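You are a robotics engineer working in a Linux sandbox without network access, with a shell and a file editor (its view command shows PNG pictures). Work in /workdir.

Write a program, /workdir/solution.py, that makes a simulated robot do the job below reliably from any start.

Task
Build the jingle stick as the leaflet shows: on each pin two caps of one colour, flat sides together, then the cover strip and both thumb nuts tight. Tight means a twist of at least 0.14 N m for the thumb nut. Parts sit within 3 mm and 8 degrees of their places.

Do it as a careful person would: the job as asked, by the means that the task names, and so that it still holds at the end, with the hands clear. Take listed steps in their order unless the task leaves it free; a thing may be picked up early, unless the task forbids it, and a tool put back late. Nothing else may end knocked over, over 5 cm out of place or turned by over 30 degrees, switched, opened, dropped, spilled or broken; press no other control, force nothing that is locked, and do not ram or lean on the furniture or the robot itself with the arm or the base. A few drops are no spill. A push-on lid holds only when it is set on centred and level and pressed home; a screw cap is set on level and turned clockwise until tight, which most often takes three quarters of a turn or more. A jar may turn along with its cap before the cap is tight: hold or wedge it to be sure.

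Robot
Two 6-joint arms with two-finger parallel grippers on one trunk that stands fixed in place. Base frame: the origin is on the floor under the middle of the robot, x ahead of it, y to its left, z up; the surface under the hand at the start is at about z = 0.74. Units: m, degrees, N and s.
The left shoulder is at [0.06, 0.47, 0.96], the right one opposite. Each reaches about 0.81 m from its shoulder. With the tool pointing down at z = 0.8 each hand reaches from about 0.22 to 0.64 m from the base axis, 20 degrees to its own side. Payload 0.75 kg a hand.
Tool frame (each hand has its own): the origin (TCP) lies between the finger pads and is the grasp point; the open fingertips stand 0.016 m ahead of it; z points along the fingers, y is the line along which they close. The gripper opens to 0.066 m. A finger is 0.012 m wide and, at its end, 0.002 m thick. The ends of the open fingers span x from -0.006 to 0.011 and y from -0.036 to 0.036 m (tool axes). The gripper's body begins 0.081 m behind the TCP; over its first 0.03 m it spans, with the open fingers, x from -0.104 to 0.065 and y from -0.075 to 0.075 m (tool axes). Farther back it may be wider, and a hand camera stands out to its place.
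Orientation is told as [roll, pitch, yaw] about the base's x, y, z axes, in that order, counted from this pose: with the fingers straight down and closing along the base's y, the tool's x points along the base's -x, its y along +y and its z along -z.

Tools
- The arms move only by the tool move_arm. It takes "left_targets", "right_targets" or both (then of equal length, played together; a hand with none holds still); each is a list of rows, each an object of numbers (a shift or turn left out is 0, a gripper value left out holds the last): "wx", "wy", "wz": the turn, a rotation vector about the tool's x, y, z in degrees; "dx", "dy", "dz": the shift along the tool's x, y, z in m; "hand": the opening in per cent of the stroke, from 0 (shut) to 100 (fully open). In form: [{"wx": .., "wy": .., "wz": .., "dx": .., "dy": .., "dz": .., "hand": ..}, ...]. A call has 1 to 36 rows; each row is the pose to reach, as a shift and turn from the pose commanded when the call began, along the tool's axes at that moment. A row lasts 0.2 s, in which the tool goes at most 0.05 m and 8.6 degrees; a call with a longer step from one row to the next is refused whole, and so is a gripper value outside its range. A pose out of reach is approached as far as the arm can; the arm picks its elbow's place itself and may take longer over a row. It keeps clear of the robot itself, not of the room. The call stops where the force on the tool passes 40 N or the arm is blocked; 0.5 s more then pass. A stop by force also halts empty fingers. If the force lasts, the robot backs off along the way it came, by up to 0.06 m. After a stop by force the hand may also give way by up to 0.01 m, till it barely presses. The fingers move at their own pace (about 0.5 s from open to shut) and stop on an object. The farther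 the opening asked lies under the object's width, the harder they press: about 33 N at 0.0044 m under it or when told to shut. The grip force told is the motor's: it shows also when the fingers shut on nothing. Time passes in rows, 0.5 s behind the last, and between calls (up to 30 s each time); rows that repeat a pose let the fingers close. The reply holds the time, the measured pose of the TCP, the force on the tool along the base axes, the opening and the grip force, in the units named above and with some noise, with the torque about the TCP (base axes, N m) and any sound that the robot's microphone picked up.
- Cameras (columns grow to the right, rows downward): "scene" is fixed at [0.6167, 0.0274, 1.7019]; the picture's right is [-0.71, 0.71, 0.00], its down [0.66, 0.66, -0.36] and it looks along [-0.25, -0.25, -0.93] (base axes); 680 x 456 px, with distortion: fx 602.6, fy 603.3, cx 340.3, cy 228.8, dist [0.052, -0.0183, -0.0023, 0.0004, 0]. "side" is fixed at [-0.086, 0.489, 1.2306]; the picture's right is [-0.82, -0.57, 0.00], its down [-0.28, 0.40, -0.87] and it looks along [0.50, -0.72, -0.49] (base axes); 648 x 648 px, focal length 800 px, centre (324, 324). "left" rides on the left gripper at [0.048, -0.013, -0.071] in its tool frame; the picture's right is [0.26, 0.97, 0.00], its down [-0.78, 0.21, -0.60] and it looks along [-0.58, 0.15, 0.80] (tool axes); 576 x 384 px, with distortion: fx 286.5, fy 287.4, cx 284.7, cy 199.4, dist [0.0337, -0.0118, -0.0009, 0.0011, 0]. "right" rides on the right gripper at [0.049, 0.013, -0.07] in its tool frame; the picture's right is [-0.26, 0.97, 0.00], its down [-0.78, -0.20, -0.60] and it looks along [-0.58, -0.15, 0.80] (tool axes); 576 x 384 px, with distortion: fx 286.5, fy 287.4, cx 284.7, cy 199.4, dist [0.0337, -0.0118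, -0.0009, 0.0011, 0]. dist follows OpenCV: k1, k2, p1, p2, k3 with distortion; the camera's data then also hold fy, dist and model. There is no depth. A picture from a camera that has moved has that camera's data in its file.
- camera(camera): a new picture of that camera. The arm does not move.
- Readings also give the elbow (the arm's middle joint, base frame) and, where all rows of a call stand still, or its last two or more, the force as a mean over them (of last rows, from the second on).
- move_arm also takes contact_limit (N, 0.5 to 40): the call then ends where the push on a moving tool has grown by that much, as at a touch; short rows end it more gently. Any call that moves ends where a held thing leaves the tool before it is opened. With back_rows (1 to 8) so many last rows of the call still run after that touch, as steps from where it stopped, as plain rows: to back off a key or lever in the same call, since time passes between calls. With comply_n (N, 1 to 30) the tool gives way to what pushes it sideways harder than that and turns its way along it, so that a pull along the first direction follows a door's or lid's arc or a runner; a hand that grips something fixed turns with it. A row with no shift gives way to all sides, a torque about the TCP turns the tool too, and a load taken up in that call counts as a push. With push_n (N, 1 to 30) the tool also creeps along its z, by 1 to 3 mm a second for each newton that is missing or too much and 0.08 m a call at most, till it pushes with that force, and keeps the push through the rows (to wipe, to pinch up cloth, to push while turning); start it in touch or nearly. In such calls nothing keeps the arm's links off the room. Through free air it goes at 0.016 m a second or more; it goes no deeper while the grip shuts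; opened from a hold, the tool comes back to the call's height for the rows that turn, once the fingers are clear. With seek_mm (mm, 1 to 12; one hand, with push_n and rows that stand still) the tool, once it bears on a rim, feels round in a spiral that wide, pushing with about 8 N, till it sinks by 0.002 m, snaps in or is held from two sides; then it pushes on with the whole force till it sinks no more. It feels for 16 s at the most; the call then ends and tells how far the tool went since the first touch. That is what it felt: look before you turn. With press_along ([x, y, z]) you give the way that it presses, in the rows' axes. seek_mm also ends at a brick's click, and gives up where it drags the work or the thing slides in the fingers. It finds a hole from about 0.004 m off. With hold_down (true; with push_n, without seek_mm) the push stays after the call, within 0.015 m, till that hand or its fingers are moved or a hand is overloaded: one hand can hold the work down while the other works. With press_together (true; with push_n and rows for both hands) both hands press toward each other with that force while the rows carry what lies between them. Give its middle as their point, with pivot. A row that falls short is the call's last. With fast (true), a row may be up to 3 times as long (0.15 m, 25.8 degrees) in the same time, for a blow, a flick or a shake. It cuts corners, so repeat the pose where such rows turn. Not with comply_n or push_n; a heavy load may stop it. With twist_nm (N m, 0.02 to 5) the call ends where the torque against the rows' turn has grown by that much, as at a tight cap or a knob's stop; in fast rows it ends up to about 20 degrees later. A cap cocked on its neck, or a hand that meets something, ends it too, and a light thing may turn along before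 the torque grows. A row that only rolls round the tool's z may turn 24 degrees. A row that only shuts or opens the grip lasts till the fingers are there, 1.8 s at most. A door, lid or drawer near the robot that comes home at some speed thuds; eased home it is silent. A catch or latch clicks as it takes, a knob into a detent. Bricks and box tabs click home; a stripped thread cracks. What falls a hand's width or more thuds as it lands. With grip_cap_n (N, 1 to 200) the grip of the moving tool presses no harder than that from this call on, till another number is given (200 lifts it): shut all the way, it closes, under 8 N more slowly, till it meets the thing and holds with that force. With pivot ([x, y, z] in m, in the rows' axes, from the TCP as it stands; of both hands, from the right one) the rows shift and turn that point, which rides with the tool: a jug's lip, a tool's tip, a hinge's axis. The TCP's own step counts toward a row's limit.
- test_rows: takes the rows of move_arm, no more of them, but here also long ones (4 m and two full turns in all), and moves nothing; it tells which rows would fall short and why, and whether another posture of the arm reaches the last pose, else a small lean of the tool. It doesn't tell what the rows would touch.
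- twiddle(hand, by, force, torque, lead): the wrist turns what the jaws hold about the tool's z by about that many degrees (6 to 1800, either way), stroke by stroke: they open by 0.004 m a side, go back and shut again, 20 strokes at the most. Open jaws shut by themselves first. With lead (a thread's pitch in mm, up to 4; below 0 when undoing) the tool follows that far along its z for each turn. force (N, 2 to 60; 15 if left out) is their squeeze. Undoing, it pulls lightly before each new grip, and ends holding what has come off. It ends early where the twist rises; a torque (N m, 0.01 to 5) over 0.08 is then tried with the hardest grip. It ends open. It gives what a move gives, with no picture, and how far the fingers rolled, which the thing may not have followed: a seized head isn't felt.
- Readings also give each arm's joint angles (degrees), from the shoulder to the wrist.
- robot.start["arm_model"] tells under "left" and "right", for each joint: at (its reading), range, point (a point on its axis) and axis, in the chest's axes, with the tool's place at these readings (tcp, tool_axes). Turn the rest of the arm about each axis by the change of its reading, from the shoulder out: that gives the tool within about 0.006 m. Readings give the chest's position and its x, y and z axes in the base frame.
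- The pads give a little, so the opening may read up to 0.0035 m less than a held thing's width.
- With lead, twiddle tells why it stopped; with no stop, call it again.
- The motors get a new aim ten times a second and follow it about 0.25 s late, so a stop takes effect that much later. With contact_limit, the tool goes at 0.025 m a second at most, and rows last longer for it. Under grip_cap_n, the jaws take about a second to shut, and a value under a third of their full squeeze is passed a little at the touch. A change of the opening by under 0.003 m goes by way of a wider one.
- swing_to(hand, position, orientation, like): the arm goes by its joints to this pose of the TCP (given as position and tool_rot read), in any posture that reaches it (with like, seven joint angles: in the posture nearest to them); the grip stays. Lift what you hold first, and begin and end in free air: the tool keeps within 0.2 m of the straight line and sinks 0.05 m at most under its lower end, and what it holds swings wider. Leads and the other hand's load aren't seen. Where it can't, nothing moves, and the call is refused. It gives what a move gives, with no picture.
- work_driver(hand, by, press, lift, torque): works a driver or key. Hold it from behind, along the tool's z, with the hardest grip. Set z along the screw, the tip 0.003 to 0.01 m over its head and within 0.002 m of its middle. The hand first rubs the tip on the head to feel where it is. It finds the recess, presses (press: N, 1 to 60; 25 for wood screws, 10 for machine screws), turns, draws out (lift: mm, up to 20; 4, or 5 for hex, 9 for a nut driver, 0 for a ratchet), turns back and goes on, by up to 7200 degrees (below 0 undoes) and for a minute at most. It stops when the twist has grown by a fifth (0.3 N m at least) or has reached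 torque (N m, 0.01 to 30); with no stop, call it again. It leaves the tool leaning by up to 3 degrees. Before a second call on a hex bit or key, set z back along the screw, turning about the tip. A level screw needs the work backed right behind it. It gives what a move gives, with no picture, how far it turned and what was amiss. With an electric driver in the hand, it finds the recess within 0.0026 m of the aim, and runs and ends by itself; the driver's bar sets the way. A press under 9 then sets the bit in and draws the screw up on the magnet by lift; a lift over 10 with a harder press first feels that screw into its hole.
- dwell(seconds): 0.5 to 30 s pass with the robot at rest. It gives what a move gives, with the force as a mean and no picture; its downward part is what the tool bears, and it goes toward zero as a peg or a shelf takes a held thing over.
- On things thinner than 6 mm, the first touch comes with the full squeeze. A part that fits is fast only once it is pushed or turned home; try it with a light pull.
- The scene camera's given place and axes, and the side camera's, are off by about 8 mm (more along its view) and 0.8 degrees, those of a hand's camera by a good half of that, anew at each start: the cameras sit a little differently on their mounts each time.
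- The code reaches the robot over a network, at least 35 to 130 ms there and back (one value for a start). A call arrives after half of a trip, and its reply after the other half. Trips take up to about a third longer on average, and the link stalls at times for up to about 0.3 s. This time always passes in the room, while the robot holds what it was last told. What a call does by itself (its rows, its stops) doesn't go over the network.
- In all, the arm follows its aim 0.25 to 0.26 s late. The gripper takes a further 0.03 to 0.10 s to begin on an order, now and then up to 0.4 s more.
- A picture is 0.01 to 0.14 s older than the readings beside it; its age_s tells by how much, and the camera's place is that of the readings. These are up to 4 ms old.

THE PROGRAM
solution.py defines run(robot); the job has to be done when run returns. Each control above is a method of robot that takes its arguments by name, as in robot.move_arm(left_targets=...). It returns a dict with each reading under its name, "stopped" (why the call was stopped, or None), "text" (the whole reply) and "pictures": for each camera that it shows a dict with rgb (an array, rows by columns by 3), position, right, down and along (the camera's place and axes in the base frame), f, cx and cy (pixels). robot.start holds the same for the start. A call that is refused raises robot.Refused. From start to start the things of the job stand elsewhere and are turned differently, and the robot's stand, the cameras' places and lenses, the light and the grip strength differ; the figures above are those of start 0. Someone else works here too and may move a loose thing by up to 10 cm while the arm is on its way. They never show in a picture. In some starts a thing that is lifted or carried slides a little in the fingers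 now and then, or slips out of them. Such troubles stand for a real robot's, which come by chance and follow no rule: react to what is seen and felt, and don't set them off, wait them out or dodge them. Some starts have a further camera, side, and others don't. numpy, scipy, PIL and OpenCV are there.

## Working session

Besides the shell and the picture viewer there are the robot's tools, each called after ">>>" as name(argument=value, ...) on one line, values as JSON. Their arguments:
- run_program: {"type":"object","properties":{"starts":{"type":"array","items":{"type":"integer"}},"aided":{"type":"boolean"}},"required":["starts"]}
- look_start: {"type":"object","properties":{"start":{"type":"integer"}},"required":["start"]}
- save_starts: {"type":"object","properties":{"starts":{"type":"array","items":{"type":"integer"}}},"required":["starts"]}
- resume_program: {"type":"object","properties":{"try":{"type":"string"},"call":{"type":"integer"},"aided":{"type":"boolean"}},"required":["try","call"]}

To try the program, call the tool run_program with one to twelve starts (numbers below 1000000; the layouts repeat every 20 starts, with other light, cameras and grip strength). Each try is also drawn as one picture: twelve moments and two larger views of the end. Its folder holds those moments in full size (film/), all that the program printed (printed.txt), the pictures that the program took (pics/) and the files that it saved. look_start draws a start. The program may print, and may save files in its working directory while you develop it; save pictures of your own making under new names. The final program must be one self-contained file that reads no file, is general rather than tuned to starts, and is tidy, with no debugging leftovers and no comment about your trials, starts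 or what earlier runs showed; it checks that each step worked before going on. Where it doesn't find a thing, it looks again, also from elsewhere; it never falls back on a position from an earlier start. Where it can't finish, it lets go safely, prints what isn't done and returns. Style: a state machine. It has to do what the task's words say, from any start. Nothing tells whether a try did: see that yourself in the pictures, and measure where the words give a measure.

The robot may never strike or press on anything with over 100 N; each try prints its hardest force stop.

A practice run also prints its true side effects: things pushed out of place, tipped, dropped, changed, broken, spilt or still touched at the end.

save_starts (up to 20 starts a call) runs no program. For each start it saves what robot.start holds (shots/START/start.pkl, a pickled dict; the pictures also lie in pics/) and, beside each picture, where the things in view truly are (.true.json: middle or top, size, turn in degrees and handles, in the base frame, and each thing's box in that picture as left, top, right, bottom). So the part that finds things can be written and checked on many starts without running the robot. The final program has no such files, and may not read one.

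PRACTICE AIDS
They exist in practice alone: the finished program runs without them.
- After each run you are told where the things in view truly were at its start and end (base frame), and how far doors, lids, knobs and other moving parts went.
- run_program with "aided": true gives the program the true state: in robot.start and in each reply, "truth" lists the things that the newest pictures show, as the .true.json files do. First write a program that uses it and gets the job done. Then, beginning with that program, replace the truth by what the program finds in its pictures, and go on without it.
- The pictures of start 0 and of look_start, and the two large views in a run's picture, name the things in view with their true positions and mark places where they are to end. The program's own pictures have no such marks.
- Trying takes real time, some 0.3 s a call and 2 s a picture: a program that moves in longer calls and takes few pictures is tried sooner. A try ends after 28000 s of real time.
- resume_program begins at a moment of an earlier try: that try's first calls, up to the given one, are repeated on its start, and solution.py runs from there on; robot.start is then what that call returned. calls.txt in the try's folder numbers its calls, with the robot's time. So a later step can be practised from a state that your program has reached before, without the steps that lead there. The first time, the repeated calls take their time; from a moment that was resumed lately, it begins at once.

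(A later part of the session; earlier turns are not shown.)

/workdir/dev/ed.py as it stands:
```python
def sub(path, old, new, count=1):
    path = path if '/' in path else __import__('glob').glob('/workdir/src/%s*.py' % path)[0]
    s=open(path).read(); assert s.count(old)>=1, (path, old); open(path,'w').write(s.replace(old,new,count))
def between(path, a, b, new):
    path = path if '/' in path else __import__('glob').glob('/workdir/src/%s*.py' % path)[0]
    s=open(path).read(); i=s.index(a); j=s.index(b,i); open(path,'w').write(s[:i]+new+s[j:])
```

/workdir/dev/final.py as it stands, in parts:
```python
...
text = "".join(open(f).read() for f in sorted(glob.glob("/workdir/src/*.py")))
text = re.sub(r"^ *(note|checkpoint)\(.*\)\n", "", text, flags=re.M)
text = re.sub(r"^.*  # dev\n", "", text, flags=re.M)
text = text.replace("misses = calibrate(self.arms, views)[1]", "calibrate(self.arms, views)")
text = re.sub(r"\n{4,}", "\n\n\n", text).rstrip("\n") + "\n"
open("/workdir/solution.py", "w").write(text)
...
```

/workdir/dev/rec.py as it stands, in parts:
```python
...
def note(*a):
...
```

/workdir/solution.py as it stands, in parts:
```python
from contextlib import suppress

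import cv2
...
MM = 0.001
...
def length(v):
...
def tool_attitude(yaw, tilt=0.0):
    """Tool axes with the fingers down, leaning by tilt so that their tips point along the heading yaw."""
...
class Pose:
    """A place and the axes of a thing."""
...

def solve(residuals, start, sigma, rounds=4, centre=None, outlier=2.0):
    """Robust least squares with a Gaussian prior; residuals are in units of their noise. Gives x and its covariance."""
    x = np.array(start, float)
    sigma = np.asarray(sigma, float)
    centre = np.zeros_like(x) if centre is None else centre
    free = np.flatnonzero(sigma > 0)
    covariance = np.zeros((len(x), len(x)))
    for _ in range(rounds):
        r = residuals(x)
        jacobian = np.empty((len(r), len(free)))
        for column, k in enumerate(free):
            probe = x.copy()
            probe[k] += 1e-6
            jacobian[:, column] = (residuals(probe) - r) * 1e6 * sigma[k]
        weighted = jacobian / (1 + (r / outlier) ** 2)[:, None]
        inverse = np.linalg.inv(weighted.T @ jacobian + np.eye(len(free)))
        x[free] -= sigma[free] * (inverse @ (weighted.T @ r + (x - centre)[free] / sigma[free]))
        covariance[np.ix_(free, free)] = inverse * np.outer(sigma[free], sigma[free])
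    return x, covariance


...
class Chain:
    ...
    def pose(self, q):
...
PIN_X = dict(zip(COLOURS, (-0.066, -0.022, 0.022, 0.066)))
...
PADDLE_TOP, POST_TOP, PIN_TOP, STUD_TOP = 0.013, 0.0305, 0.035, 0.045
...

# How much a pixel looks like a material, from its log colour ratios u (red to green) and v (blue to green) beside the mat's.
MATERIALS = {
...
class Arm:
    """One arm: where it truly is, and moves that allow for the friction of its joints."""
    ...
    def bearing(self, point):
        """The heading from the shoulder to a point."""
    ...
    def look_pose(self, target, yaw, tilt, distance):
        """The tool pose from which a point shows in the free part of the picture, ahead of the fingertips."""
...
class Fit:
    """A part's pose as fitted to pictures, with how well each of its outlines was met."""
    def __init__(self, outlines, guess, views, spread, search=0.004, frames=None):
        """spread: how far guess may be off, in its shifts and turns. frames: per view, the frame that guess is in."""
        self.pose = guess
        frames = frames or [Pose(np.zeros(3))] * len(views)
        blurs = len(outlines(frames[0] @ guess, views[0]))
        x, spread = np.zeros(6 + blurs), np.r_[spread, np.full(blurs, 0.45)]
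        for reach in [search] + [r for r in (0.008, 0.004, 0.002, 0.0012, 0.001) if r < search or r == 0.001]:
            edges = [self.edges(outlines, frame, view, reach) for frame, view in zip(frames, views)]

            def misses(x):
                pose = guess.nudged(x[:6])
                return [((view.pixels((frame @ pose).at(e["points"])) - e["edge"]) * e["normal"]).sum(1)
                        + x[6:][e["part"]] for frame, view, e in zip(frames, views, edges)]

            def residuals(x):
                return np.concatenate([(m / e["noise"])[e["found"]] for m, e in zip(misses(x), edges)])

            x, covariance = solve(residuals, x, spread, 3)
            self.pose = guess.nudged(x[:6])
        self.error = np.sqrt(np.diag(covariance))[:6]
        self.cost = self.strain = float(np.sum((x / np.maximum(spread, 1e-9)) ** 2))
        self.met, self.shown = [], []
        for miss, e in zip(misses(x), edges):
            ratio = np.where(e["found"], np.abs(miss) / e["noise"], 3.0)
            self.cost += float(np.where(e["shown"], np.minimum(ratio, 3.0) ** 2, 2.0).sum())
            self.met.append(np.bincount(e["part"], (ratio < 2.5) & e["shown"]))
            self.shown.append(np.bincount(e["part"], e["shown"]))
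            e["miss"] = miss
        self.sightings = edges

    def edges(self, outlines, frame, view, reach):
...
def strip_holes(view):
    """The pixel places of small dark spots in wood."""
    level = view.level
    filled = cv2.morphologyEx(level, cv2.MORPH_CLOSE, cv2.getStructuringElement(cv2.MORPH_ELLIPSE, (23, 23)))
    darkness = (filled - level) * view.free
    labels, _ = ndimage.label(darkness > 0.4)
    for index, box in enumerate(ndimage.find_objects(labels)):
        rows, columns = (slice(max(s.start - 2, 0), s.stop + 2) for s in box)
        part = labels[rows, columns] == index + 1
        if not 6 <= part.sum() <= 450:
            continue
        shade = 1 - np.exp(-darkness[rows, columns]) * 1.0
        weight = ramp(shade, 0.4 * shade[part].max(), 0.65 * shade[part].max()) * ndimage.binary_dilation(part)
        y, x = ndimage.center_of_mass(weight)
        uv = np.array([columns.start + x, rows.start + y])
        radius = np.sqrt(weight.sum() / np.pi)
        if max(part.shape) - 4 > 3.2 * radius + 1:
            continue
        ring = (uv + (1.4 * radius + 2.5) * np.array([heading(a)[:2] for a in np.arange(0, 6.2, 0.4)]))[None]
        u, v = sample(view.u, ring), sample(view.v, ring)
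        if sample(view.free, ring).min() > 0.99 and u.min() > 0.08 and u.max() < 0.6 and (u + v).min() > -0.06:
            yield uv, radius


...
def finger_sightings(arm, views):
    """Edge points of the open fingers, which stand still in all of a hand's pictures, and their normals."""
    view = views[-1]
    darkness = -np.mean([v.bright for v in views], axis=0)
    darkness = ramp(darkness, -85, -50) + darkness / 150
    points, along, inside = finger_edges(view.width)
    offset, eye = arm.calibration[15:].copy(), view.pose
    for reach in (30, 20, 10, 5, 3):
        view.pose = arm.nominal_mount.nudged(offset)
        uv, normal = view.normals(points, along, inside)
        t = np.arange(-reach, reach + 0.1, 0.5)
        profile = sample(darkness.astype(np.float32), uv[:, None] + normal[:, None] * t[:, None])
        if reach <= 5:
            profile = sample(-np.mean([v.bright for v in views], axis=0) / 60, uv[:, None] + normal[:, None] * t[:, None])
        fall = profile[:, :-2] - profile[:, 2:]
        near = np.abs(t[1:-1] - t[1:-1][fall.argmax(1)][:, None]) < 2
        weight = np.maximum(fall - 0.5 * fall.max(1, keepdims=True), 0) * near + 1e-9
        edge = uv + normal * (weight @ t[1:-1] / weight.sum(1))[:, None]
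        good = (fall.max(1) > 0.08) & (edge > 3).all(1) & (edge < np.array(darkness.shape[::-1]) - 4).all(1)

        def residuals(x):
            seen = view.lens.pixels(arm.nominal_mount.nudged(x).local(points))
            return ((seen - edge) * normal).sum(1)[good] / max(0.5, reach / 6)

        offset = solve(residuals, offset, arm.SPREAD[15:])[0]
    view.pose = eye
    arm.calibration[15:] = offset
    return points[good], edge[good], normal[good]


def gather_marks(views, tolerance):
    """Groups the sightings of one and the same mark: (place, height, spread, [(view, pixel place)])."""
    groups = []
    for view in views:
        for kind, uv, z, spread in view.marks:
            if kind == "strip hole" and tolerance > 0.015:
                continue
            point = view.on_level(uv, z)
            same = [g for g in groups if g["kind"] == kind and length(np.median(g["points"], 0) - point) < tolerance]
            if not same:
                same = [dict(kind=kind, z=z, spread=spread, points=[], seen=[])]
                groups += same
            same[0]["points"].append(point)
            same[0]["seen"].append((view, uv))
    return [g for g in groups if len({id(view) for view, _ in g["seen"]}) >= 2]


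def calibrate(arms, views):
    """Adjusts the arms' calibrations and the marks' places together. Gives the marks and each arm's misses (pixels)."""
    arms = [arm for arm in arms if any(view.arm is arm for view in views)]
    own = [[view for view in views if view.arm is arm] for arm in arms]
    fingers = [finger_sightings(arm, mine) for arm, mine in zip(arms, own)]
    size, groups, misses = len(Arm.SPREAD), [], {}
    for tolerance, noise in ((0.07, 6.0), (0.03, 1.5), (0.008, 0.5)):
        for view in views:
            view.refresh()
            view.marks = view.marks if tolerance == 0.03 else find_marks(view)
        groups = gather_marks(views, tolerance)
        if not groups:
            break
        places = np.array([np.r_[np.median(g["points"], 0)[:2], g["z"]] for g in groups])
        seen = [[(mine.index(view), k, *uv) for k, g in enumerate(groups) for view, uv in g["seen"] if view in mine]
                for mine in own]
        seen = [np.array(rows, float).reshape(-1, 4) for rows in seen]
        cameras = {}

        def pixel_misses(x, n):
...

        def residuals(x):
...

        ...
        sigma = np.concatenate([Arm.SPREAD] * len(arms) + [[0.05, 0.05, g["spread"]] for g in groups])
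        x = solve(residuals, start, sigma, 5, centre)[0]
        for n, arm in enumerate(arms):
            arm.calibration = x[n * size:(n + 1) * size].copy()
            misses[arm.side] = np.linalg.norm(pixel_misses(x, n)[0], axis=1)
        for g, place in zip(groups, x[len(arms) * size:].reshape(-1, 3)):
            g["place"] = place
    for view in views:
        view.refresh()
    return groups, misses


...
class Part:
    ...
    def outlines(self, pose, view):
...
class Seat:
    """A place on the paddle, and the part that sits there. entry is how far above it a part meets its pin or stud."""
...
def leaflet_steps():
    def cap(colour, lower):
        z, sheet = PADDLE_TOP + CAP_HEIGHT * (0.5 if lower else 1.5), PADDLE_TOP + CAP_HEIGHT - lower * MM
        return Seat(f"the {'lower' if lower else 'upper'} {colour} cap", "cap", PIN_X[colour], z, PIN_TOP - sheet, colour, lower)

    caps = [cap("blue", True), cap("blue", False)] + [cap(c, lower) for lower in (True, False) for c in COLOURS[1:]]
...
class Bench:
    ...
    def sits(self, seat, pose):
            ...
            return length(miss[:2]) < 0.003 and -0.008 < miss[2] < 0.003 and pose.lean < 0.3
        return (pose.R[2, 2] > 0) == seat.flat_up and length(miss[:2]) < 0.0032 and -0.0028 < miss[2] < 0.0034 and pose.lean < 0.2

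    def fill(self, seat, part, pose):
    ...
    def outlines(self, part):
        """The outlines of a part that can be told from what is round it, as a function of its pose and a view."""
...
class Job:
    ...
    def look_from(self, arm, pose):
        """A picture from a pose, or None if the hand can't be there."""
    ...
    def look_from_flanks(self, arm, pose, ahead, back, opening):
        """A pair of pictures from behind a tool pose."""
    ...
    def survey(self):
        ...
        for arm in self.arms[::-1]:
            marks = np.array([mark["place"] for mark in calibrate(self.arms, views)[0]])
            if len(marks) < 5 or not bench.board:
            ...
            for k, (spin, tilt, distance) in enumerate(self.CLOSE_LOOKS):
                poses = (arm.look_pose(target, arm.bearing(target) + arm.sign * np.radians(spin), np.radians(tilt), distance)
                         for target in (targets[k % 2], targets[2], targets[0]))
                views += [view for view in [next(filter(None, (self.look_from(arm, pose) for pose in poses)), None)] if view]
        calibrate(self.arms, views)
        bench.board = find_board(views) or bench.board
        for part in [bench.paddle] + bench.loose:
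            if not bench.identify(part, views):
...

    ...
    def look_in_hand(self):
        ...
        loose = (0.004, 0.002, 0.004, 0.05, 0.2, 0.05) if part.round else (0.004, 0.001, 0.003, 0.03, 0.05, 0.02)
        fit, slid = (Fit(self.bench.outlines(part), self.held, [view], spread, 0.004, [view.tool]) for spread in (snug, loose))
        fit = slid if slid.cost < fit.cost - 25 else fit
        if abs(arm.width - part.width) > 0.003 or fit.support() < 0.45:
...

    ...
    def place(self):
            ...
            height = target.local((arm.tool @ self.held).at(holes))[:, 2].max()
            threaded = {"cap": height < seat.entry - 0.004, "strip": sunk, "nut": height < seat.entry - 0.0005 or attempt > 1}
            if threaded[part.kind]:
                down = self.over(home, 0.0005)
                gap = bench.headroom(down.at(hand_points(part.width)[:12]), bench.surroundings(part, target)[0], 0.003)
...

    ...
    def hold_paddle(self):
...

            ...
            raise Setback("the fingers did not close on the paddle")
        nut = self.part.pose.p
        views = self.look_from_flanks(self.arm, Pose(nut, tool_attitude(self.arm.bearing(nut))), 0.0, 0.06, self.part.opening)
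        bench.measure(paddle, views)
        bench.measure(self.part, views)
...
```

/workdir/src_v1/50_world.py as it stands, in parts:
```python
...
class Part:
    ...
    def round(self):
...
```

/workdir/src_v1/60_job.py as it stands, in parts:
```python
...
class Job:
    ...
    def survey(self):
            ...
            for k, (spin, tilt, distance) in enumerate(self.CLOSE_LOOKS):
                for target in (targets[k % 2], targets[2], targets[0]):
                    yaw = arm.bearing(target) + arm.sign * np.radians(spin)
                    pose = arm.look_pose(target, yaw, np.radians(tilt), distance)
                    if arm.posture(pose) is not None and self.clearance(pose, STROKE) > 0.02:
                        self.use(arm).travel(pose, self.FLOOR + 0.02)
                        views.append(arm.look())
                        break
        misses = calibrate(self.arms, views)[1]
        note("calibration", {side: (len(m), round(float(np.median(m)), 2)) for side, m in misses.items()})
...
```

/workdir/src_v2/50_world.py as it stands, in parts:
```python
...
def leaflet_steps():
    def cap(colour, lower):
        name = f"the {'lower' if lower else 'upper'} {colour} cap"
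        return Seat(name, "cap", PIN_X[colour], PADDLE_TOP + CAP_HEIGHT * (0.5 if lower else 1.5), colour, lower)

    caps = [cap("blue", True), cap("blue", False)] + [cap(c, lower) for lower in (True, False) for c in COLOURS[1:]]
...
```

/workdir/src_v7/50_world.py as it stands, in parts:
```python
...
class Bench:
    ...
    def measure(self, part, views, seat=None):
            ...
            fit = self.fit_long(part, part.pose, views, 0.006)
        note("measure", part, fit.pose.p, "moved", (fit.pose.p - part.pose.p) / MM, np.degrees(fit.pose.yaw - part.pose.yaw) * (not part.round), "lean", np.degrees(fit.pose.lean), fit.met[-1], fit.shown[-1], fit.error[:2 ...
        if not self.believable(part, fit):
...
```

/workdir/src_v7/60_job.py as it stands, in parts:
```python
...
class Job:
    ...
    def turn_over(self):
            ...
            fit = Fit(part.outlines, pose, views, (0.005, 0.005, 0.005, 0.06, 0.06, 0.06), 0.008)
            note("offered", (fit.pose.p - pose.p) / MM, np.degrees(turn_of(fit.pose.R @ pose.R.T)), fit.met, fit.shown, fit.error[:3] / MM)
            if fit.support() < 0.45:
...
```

```bash
cd /workdir; cat > /tmp/e1.py <<'EOF'
from ed import *
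sub('10','from contextlib import suppress\n','''"""Builds the jingle stick: two caps on each pin, the cover strip, and both thumb nuts tight.

The arms are first calibrated against marks on the kit that the hand cameras see. Every part is then found by laying its
outline onto the pictures, and is measured again before it is gripped, in the hand, and in its place. The state machine
that does the job is the class Job at the end of the file.
"""

from contextlib import suppress
''')
sub('10','''def solve(residuals, start, sigma, rounds=4, centre=None, outlier=2.0):
    """Robust least squares with a Gaussian prior; residuals are in units of their noise. Gives x and its covariance."""''','''def solve(residuals, start, sigma, rounds=4, centre=None, outlier=2.0):
    """Robust least squares with a Gaussian prior; the residuals are in units of their noise."""''')
sub('10','    covariance = np.zeros((len(x), len(x)))\n','')
sub('10','''        inverse = np.linalg.inv(weighted.T @ jacobian + np.eye(len(free)))
        x[free] -= sigma[free] * (inverse @ (weighted.T @ r + (x - centre)[free] / sigma[free]))
        covariance[np.ix_(free, free)] = inverse * np.outer(sigma[free], sigma[free])
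    return x, covariance
''','''        gradient = weighted.T @ r + (x - centre)[free] / sigma[free]
        x[free] -= sigma[free] * np.linalg.solve(weighted.T @ jacobian + np.eye(len(free)), gradient)
    return x
''')
sub('35','x, covariance = solve(residuals, x, spread, 3)','x = solve(residuals, x, spread, 3)')
sub('35','        self.error = np.sqrt(np.diag(covariance))[:6]\n','')
sub('35','            e["miss"] = miss\n        self.sightings = edges\n','            e["miss"] = miss  # dev\n        self.sightings = edges  # dev\n')
sub('40','arm.SPREAD[15:])[0]','arm.SPREAD[15:])')
sub('40','sigma, 5, centre)[0]','sigma, 5, centre)')
sub('50',', fit.error[:2] / MM)',')')
sub('60',', fit.error[:3] / MM)',')')
sub('40',"""marks' places together. Gives the marks and each arm's misses (pixels).\"\"\"""","""marks' places together, and gives those places.\"\"\"""")
sub('40','''    size, groups, misses = len(Arm.SPREAD), [], {}
''','''    size, places = len(Arm.SPREAD), []
''')
sub('40','''        if not groups:
            break
''','''        if not groups:
            places = []
            break
''')
sub('40','''            misses[arm.side] = np.linalg.norm(pixel_misses(x, n)[0], axis=1)
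        for g, place in zip(groups, x[len(arms) * size:].reshape(-1, 3)):
            g["place"] = place
''','''            note("calibration", arm.side, len(seen[n]), np.median(np.linalg.norm(pixel_misses(x, n)[0], axis=1)))
        places = x[len(arms) * size:].reshape(-1, 3)
''')
sub('40','    return groups, misses\n','    return places\n')
sub('40','''    """Groups the sightings of one and the same mark: (place, height, spread, [(view, pixel place)])."""''','''    """Groups the sightings of one and the same mark, and gives the groups that more than one view has a share in."""''')
sub('40','shade = 1 - np.exp(-darkness[rows, columns]) * 1.0','shade = 1 - np.exp(-darkness[rows, columns])')
sub('60','marks = np.array([mark["place"] for mark in calibrate(self.arms, views)[0]])','marks = calibrate(self.arms, views)')
sub('60','''                poses = (arm.look_pose(target, arm.bearing(target) + arm.sign * np.radians(spin), np.radians(tilt), distance)
                         for target in (targets[k % 2], targets[2], targets[0]))
                views += [view for view in [next(filter(None, (self.look_from(arm, pose) for pose in poses)), None)] if view]
        misses = calibrate(self.arms, views)[1]
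        note("calibration", {side: (len(m), round(float(np.median(m)), 2)) for side, m in misses.items()})
''','''                for target in (targets[k % 2], targets[2], targets[0]):
                    yaw = arm.bearing(target) + arm.sign * np.radians(spin)
                    view = self.look_from(arm, arm.look_pose(target, yaw, np.radians(tilt), distance))
                    if view:
                        views.append(view)
                        break
        calibrate(self.arms, views)
''')
sub('20',"# How much a pixel looks like a material, from its log colour ratios u (red to green) and v (blue to green) beside the mat's.",
"# How much a pixel looks like a material. u and v are its log ratios of red and of blue to green, less those of the mat.")
sub('50','''        return Seat(f"the {'lower' if lower else 'upper'} {colour} cap", "cap", PIN_X[colour], z, PIN_TOP - sheet, colour, lower)
''','''        name = f"the {'lower' if lower else 'upper'} {colour} cap"
        return Seat(name, "cap", PIN_X[colour], z, PIN_TOP - sheet, colour, lower)
''')
sub('50','''        return (pose.R[2, 2] > 0) == seat.flat_up and length(miss[:2]) < 0.0032 and -0.0028 < miss[2] < 0.0034 and pose.lean < 0.2
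''','''        right_way_up = (pose.R[2, 2] > 0) == seat.flat_up
        return right_way_up and length(miss[:2]) < 0.0032 and -0.0028 < miss[2] < 0.0034 and pose.lean < 0.2
''')
sub('60','''        fit, slid = (Fit(self.bench.outlines(part), self.held, [view], spread, 0.004, [view.tool]) for spread in (snug, loose))
''','''        outlines = self.bench.outlines(part)
        fit, slid = (Fit(outlines, self.held, [view], spread, 0.004, [view.tool]) for spread in (snug, loose))
''')
sub('60','''            threaded = {"cap": height < seat.entry - 0.004, "strip": sunk, "nut": height < seat.entry - 0.0005 or attempt > 1}
            if threaded[part.kind]:
''','''            depth_on = seat.entry - height
            if {"cap": depth_on > 4 * MM, "strip": sunk, "nut": depth_on > 0.5 * MM or attempt > 1}[part.kind]:
''')
sub('60','''        nut = self.part.pose.p
        views = self.look_from_flanks(self.arm, Pose(nut, tool_attitude(self.arm.bearing(nut))), 0.0, 0.06, self.part.opening)
''','''        on_nut = Pose(self.part.pose.p, tool_attitude(self.arm.bearing(self.part.pose.p)))
        views = self.look_from_flanks(self.arm, on_nut, 0.0, 0.06, self.part.opening)
''')
sub('/workdir/dev/final.py','''text = text.replace("misses = calibrate(self.arms, views)[1]", "calibrate(self.arms, views)")\n''','')
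EOF
PYTHONPATH=dev python /tmp/e1.py && python dev/final.py && python -m py_compile solution.py && sed -n '/^def calibrate/,/return places/p' solution.py; grep -n "solve(" dev/*.py | head
```

```text
2312 lines
def calibrate(arms, views):
    """Adjusts the arms' calibrations and the marks' places together, and gives those places."""
    arms = [arm for arm in arms if any(view.arm is arm for view in views)]
    own = [[view for view in views if view.arm is arm] for arm in arms]
    fingers = [finger_sightings(arm, mine) for arm, mine in zip(arms, own)]
    size, places = len(Arm.SPREAD), []
    for tolerance, noise in ((0.07, 6.0), (0.03, 1.5), (0.008, 0.5)):
        for view in views:
            view.refresh()
            view.marks = view.marks if tolerance == 0.03 else find_marks(view)
        groups = gather_marks(views, tolerance)
        if not groups:
            places = []
            break
        places = np.array([np.r_[np.median(g["points"], 0)[:2], g["z"]] for g in groups])
        seen = [[(mine.index(view), k, *uv) for k, g in enumerate(groups) for view, uv in g["seen"] if view in mine]
                for mine in own]
        seen = [np.array(rows, float).reshape(-1, 4) for rows in seen]
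        cameras = {}

        def pixel_misses(x, n):
            arm, c, rows = arms[n], x[n * size:(n + 1) * size], seen[n]
            key = n, c.tobytes()
            if key not in cameras:
                p, R, _ = arm.true_many(np.array([view.q for view in own[n]]), c)
                mount = arm.nominal_mount.nudged(c[15:])
                points, edge, normal = fingers[n]
                beside = ((own[n][0].lens.pixels(mount.local(points)) - edge) * normal).sum(1)
                cameras[key] = p + R @ mount.p, R @ mount.R, beside
            p, R, beside = cameras[key]
            index = rows[:, 0].astype(int)
            points = x[len(arms) * size:].reshape(-1, 3)[rows[:, 1].astype(int)]
            return own[n][0].lens.pixels(np.einsum("nij,ni->nj", R[index], points - p[index])) - rows[:, 2:], beside

        def residuals(x):
            parts = [pixel_misses(x, n) for n in range(len(arms))]
            return np.concatenate([np.r_[marks.ravel() / noise, beside / 0.8] for marks, beside in parts])

        start = np.concatenate([arm.calibration for arm in arms] + [places.ravel()])
        centre = np.r_[np.zeros(len(arms) * size), places.ravel()]
        sigma = np.concatenate([Arm.SPREAD] * len(arms) + [[0.05, 0.05, g["spread"]] for g in groups])
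        x = solve(residuals, start, sigma, 5, centre)
        for n, arm in enumerate(arms):
            arm.calibration = x[n * size:(n + 1) * size].copy()
        places = x[len(arms) * size:].reshape(-1, 3)
    for view in views:
        view.refresh()
    return places
dev/fing.py:53:        dg=-np.linalg.solve(H,b); g=g+dg
dev/kin.py:30:            d=np.linalg.solve(J.T@J+1e-7*np.eye(6),J.T@e); q+=d*min(1,0.3/np.abs(d).max())
dev/solution_025.py:113:def solve(residuals, start, sigma, rounds=4, centre=None, outlier=2.0):
dev/solution_025.py:183:            step = np.linalg.solve(J.T @ J + (1e-7 + 0.02 * error @ error) * np.eye(6), J.T @ error)
dev/solution_025.py:469:        self.q = q + np.linalg.solve(J.T @ J + np.eye(6), J.T @ error)
dev/solution_025.py:813:            x, covariance = solve(residuals, x, spread, 3)
dev/solution_025.py:977:        offset = solve(residuals, offset, arm.SPREAD[15:])[0]
dev/solution_025.py:1040:        x = solve(residuals, start, sigma, 5, centre)[0]
```

>>> run_program(starts=[66,67,69,74,76])

```text
start 66: the program ran to its end; ended at 1216 s after 717 calls; force stops 0; side effects: none; picture: runs/035_start66/film.png
truly, at the start (base frame, m): jingle paddle middle [0.512, 0.026, 0.772], turned -92.0 degrees; blue jingle cap middle [0.36, 0.038, 0.76], turned 91.0 degrees; blue jingle cap middle [0.442, -0.476, 0.76], turned 91.0 degrees; yellow jingle cap middle [0.434, 0.109, 0.76], turned 91.0 degrees; yellow jingle cap middle [0.365, -0.352, 0.76], turned 91.0 degrees; green jingle cap middle [0.366, -0.417, 0.76], turned 91.0 degrees; green jingle cap middle [0.359, 0.108, 0.76], turned 91.0 degrees; red jingle cap middle [0.367, -0.482, 0.76], turned 91.0 degrees; red jingle cap middle [0.435,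 0.039, 0.76], turned 91.0 degrees; cover strip middle [0.358, -0.147, 0.76], turned -89.0 degrees; thumb nut middle [0.293, -0.014, 0.754], turned -25.0 degrees; thumb nut middle [0.29, -0.189, 0.754], turned 52.0 degrees; jingle stick project board middle [0.403, -0.177, 0.751], turned -89.0 degrees
truly, at the end (base frame, m): jingle paddle middle [0.491, -0.05, 0.772], turned -89.0 degrees; blue jingle cap middle [0.488, 0.073, 0.766], turned 92.0 degrees; blue jingle cap middle [0.489, 0.073, 0.772], turned -163.0 degrees; yellow jingle cap middle [0.489, 0.03, 0.766], turned 78.0 degrees; yellow jingle cap middle [0.49, 0.03, 0.772], turned 140.0 degrees; green jingle cap middle [0.491, -0.015, 0.766], turned 153.0 degrees; green jingle cap middle [0.491, -0.014, 0.772], turned 108.0 degrees; red jingle cap middle [0.491, -0.058, 0.766], turned -179.0 degrees; red jingle cap middle [0.491, -0.058, 0.772], turned 120.0 degrees; cover strip middle [0.49, 0.007, 0.783], turned -89.0 degrees; thumb nut middle [0.487, 0.115, 0.792], turned -5.0 degrees; thumb nut middle [0.492, -0.101, 0.792], turned 10.0 degrees; teal t-shirt middle [0.609, -0.678, 0.776], its own corners (two of the hem, then the upper outer ends) [[0.605, -0.599, 0.745], [0.613, -0.671, 0.745], [0.511, -0.727, 0.745], [0.686, -0.623, 0.745]], the middle of its top edge [0.586, -0.762, 0.749], 20% lying open; shirt basket middle [0.6, -0.675, 0.765], turned -180.0 degrees; jingle stick project board middle [0.403, -0.177, 0.751], turned -89.0 degrees
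check_seat: the paddle is not where it was
place: the red cap can't be brought to its place as it is held
pick: the nut is not where it was
The jingle stick is built.

start 67: the program ran to its end; ended at 1163 s after 726 calls; force stops 0; side effects: none; picture: runs/035_start67/film.png
truly, at the start (base frame, m): jingle paddle middle [0.426, -0.205, 0.772], turned -92.0 degrees; blue jingle cap middle [0.347, 0.04, 0.76], turned 88.0 degrees; blue jingle cap middle [0.408, -0.477, 0.76], turned 88.0 degrees; yellow jingle cap middle [0.424, 0.108, 0.76], turned 88.0 degrees; yellow jingle cap middle [0.336, -0.35, 0.76], turned 88.0 degrees; green jingle cap middle [0.335, -0.415, 0.76], turned 88.0 degrees; green jingle cap middle [0.349, 0.11, 0.76], turned 88.0 degrees; red jingle cap middle [0.333, -0.48, 0.76], turned 88.0 degrees; red jingle cap middle [0.422, 0.038, 0.76], turned 88.0 degrees; cover strip middle [0.337, -0.145, 0.76], turned -92.0 degrees; thumb nut middle [0.482, 0.008, 0.754], turned -112.0 degrees; thumb nut middle [0.361, -0.525, 0.754], turned 124.0 degrees; jingle stick project board middle [0.381, -0.176, 0.751], turned -92.0 degrees; jingle stick leaflet middle [0.697, -0.2, 0.873], turned -103.0 degrees
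truly, at the end (base frame, m): jingle paddle middle [0.274, -0.189, 0.772], turned -92.0 degrees; blue jingle cap middle [0.277, -0.067, 0.766], turned 72.0 degrees; blue jingle cap middle [0.277, -0.067, 0.772], turned 147.0 degrees; yellow jingle cap middle [0.276, -0.11, 0.766], turned 22.0 degrees; yellow jingle cap middle [0.276, -0.111, 0.772], turned 117.0 degrees; green jingle cap middle [0.276, -0.154, 0.766], turned 132.0 degrees; green jingle cap middle [0.276, -0.153, 0.772], turned -3.0 degrees; red jingle cap middle [0.274, -0.197, 0.766], turned 162.0 degrees; red jingle cap middle [0.274, -0.198, 0.772], turned 133.0 degrees; cover strip middle [0.275, -0.131, 0.783], turned -92.0 degrees; thumb nut middle [0.272, -0.24, 0.792], turned -93.0 degrees; thumb nut middle [0.279, -0.024, 0.792], turned -170.0 degrees; teal t-shirt middle [0.609, -0.678, 0.776], its own corners (two of the hem, then the upper outer ends) [[0.605, -0.599, 0.745], [0.613, -0.671, 0.745], [0.511, -0.727, 0.745], [0.686, -0.623, 0.745]], the middle of its top edge [0.586, -0.762, 0.749], 20% lying open; shirt basket middle [0.6, -0.675, 0.765], turned -180.0 degrees; jingle stick project board middle [0.381, -0.176, 0.751], turned -92.0 degrees
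pick: the green cap is not where it was
The jingle stick is built.

start 69: the program ran to its end; ended at 1065 s after 631 calls; force stops 0; side effects: none; picture: runs/035_start69/film.png
truly, at the start (base frame, m): jingle paddle middle [0.431, -0.052, 0.772], turned -90.0 degrees; blue jingle cap middle [0.346, 0.19, 0.76], turned 90.0 degrees; blue jingle cap middle [0.422, -0.325, 0.76], turned 90.0 degrees; yellow jingle cap middle [0.421, 0.26, 0.76], turned 90.0 degrees; yellow jingle cap middle [0.346, -0.2, 0.76], turned 90.0 degrees; green jingle cap middle [0.346, -0.265, 0.76], turned 90.0 degrees; green jingle cap middle [0.346, 0.26, 0.76], turned 90.0 degrees; red jingle cap middle [0.347, -0.33, 0.76], turned 90.0 degrees; red jingle cap middle [0.421, 0.19, 0.76], turned 90.0 degrees; cover strip middle [0.341, 0.005, 0.76], turned -90.0 degrees; thumb nut middle [0.534, 0.251, 0.754], turned -43.0 degrees; thumb nut middle [0.283, -0.161, 0.754], turned -130.0 degrees; jingle stick project board middle [0.386, -0.025, 0.751], turned -90.0 degrees; jingle stick leaflet middle [0.66, -0.008, 0.873], turned -90.0 degrees
truly, at the end (base frame, m): jingle paddle middle [0.431, -0.051, 0.772], turned -90.0 degrees; blue jingle cap middle [0.43, 0.071, 0.766], turned 89.0 degrees; blue jingle cap middle [0.431, 0.071, 0.772], turned -152.0 degrees; yellow jingle cap middle [0.43, 0.027, 0.766], turned 60.0 degrees; yellow jingle cap middle [0.431, 0.028, 0.772], turned 135.0 degrees; green jingle cap middle [0.431, -0.017, 0.766], turned 135.0 degrees; green jingle cap middle [0.431, -0.017, 0.772], turned 60.0 degrees; red jingle cap middle [0.431, -0.061, 0.766], turned 104.0 degrees; red jingle cap middle [0.431, -0.061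, 0.772], turned 46.0 degrees; cover strip middle [0.431, 0.006, 0.783], turned -90.0 degrees; thumb nut middle [0.431, 0.114, 0.792], turned 11.0 degrees; thumb nut middle [0.431, -0.102, 0.792], turned -160.0 degrees; teal t-shirt middle [0.609, -0.528, 0.776], its own corners (two of the hem, then the upper outer ends) [[0.605, -0.449, 0.745], [0.613, -0.521, 0.745], [0.511, -0.577, 0.745], [0.686, -0.473, 0.745]], the middle of its top edge [0.586, -0.612, 0.749], 20% lying open; shirt basket middle [0.6, -0.525, 0.765], turned -180.0 degrees
The jingle stick is built.

start 74: the program ran to its end; ended at 1152 s after 696 calls; force stops 0; side effects: none; picture: runs/035_start74/film.png
truly, at the start (base frame, m): jingle paddle middle [0.443, -0.253, 0.772], turned -89.0 degrees; blue jingle cap middle [0.353, -0.012, 0.76], turned 91.0 degrees; blue jingle cap middle [0.438, -0.526, 0.76], turned 91.0 degrees; yellow jingle cap middle [0.427, 0.059, 0.76], turned 91.0 degrees; yellow jingle cap middle [0.36, -0.402, 0.76], turned 91.0 degrees; green jingle cap middle [0.362, -0.467, 0.76], turned 91.0 degrees; green jingle cap middle [0.352, 0.058, 0.76], turned 91.0 degrees; red jingle cap middle [0.363, -0.532, 0.76], turned 91.0 degrees; red jingle cap middle [0.428, -0.011, 0.76], turned 91.0 degrees; cover strip middle [0.352, -0.197, 0.76], turned -89.0 degrees; thumb nut middle [0.516, 0.089, 0.754], turned -47.0 degrees; thumb nut middle [0.486, -0.195, 0.754], turned -5.0 degrees; jingle stick project board middle [0.397, -0.227, 0.751], turned -89.0 degrees; jingle stick leaflet middle [0.693, -0.311, 0.873], turned -90.0 degrees
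truly, at the end (base frame, m): jingle paddle middle [0.28, -0.136, 0.772], turned -89.0 degrees; blue jingle cap middle [0.279, -0.013, 0.766], turned 91.0 degrees; blue jingle cap middle [0.279, -0.014, 0.772], turned 166.0 degrees; yellow jingle cap middle [0.28, -0.056, 0.766], turned 60.0 degrees; yellow jingle cap middle [0.279, -0.057, 0.772], turned 134.0 degrees; green jingle cap middle [0.28, -0.1, 0.766], turned 152.0 degrees; green jingle cap middle [0.28, -0.101, 0.772], turned 124.0 degrees; red jingle cap middle [0.28, -0.144, 0.766], turned -166.0 degrees; red jingle cap middle [0.281, -0.144, 0.772], turned 105.0 degrees; cover strip middle [0.279, -0.079, 0.783], turned -89.0 degrees; thumb nut middle [0.281, -0.187, 0.792], turned -104.0 degrees; thumb nut middle [0.278, 0.029, 0.792], turned 38.0 degrees; jingle stick project board middle [0.397, -0.227, 0.751], turned -89.0 degrees; teal t-shirt middle [0.609, -0.728, 0.776], its own corners (two of the hem, then the upper outer ends) [[0.605, -0.649, 0.745], [0.613, -0.721, 0.745], [0.511, -0.777, 0.745], [0.686, -0.673, 0.745]], the middle of its top edge [0.586, -0.812, 0.749], 20% lying open; jingle stick leaflet middle [0.693, -0.311, 0.873], turned -90.0 degrees; shirt basket middle [0.6, -0.725, 0.765], turned -180.0 degrees
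place: the lower red cap has tipped in the fingers
pick: the fingers did not close on the red cap
The jingle stick is built.

start 76: the program ran to its end; ended at 1078 s after 645 calls; force stops 0; side effects: none; picture: runs/035_start76/film.png
truly, at the start (base frame, m): jingle paddle middle [0.468, -0.213, 0.772], turned 87.0 degrees; blue jingle cap middle [0.365, 0.04, 0.76], turned 90.0 degrees; blue jingle cap middle [0.44, -0.475, 0.76], turned 90.0 degrees; yellow jingle cap middle [0.44, 0.11, 0.76], turned 90.0 degrees; yellow jingle cap middle [0.365, -0.35, 0.76], turned 90.0 degrees; green jingle cap middle [0.365, -0.415, 0.76], turned 90.0 degrees; green jingle cap middle [0.365, 0.11, 0.76], turned 90.0 degrees; red jingle cap middle [0.365, -0.48, 0.76], turned 90.0 degrees; red jingle cap middle [0.44, 0.04, 0.76], turned 90.0 degrees; cover strip middle [0.36, -0.145, 0.76], turned -90.0 degrees; thumb nut middle [0.406, -0.185, 0.754], turned -116.0 degrees; thumb nut middle [0.304, -0.184, 0.754], turned 154.0 degrees; jingle stick project board middle [0.405, -0.175, 0.751], turned -90.0 degrees; jingle stick leaflet middle [0.69, -0.074, 0.873], turned -90.0 degrees
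truly, at the end (base frame, m): jingle paddle middle [0.295, 0.036, 0.772], turned 91.0 degrees; blue jingle cap middle [0.297, -0.088, 0.766], turned 121.0 degrees; blue jingle cap middle [0.297, -0.087, 0.772], turned 149.0 degrees; yellow jingle cap middle [0.296, -0.044, 0.766], turned 76.0 degrees; yellow jingle cap middle [0.296, -0.044, 0.772], turned 135.0 degrees; green jingle cap middle [0.296, 0.001, 0.766], turned 135.0 degrees; green jingle cap middle [0.296, 0.0, 0.772], turned 75.0 degrees; red jingle cap middle [0.295, 0.044, 0.766], turned 179.0 degrees; red jingle cap middle [0.294, 0.044, 0.772], turned 75.0 degrees; cover strip middle [0.297, -0.021, 0.783], turned -89.0 degrees; thumb nut middle [0.298, -0.129, 0.792], turned -112.0 degrees; thumb nut middle [0.294, 0.087, 0.792], turned 142.0 degrees; teal t-shirt middle [0.609, -0.678, 0.776], its own corners (two of the hem, then the upper outer ends) [[0.605, -0.599, 0.745], [0.613, -0.671, 0.745], [0.511, -0.727, 0.745], [0.686, -0.623, 0.745]], the middle of its top edge [0.586, -0.762, 0.749], 20% lying open; shirt basket middle [0.6, -0.675, 0.765], turned -180.0 degrees; jingle stick project board middle [0.405, -0.175, 0.751], turned -90.0 degrees
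check_seat: the strip is not where it was
The jingle stick is built.
```

```bash
cd /workdir; ls runs | tail -8; wc -l solution.py; cp solution.py dev/solution_035.py; ls runs/035_start66 runs/035_start66/film
```

```text
033_start48
033_start53
034_start40
035_start66
035_start67
035_start69
035_start74
035_start76
2312 solution.py
runs/035_start66:
calls.txt
film
film.png
pics
printed.txt
solution.py

runs/035_start66/film:
00_0s.png
01_38s.png
02_75s.png
03_149s.png
04_208s.png
05_289s.png
06_401s.png
07_563s.png
08_774s.png
09_912s.png
10_1068s.png
11_1216s.png
```

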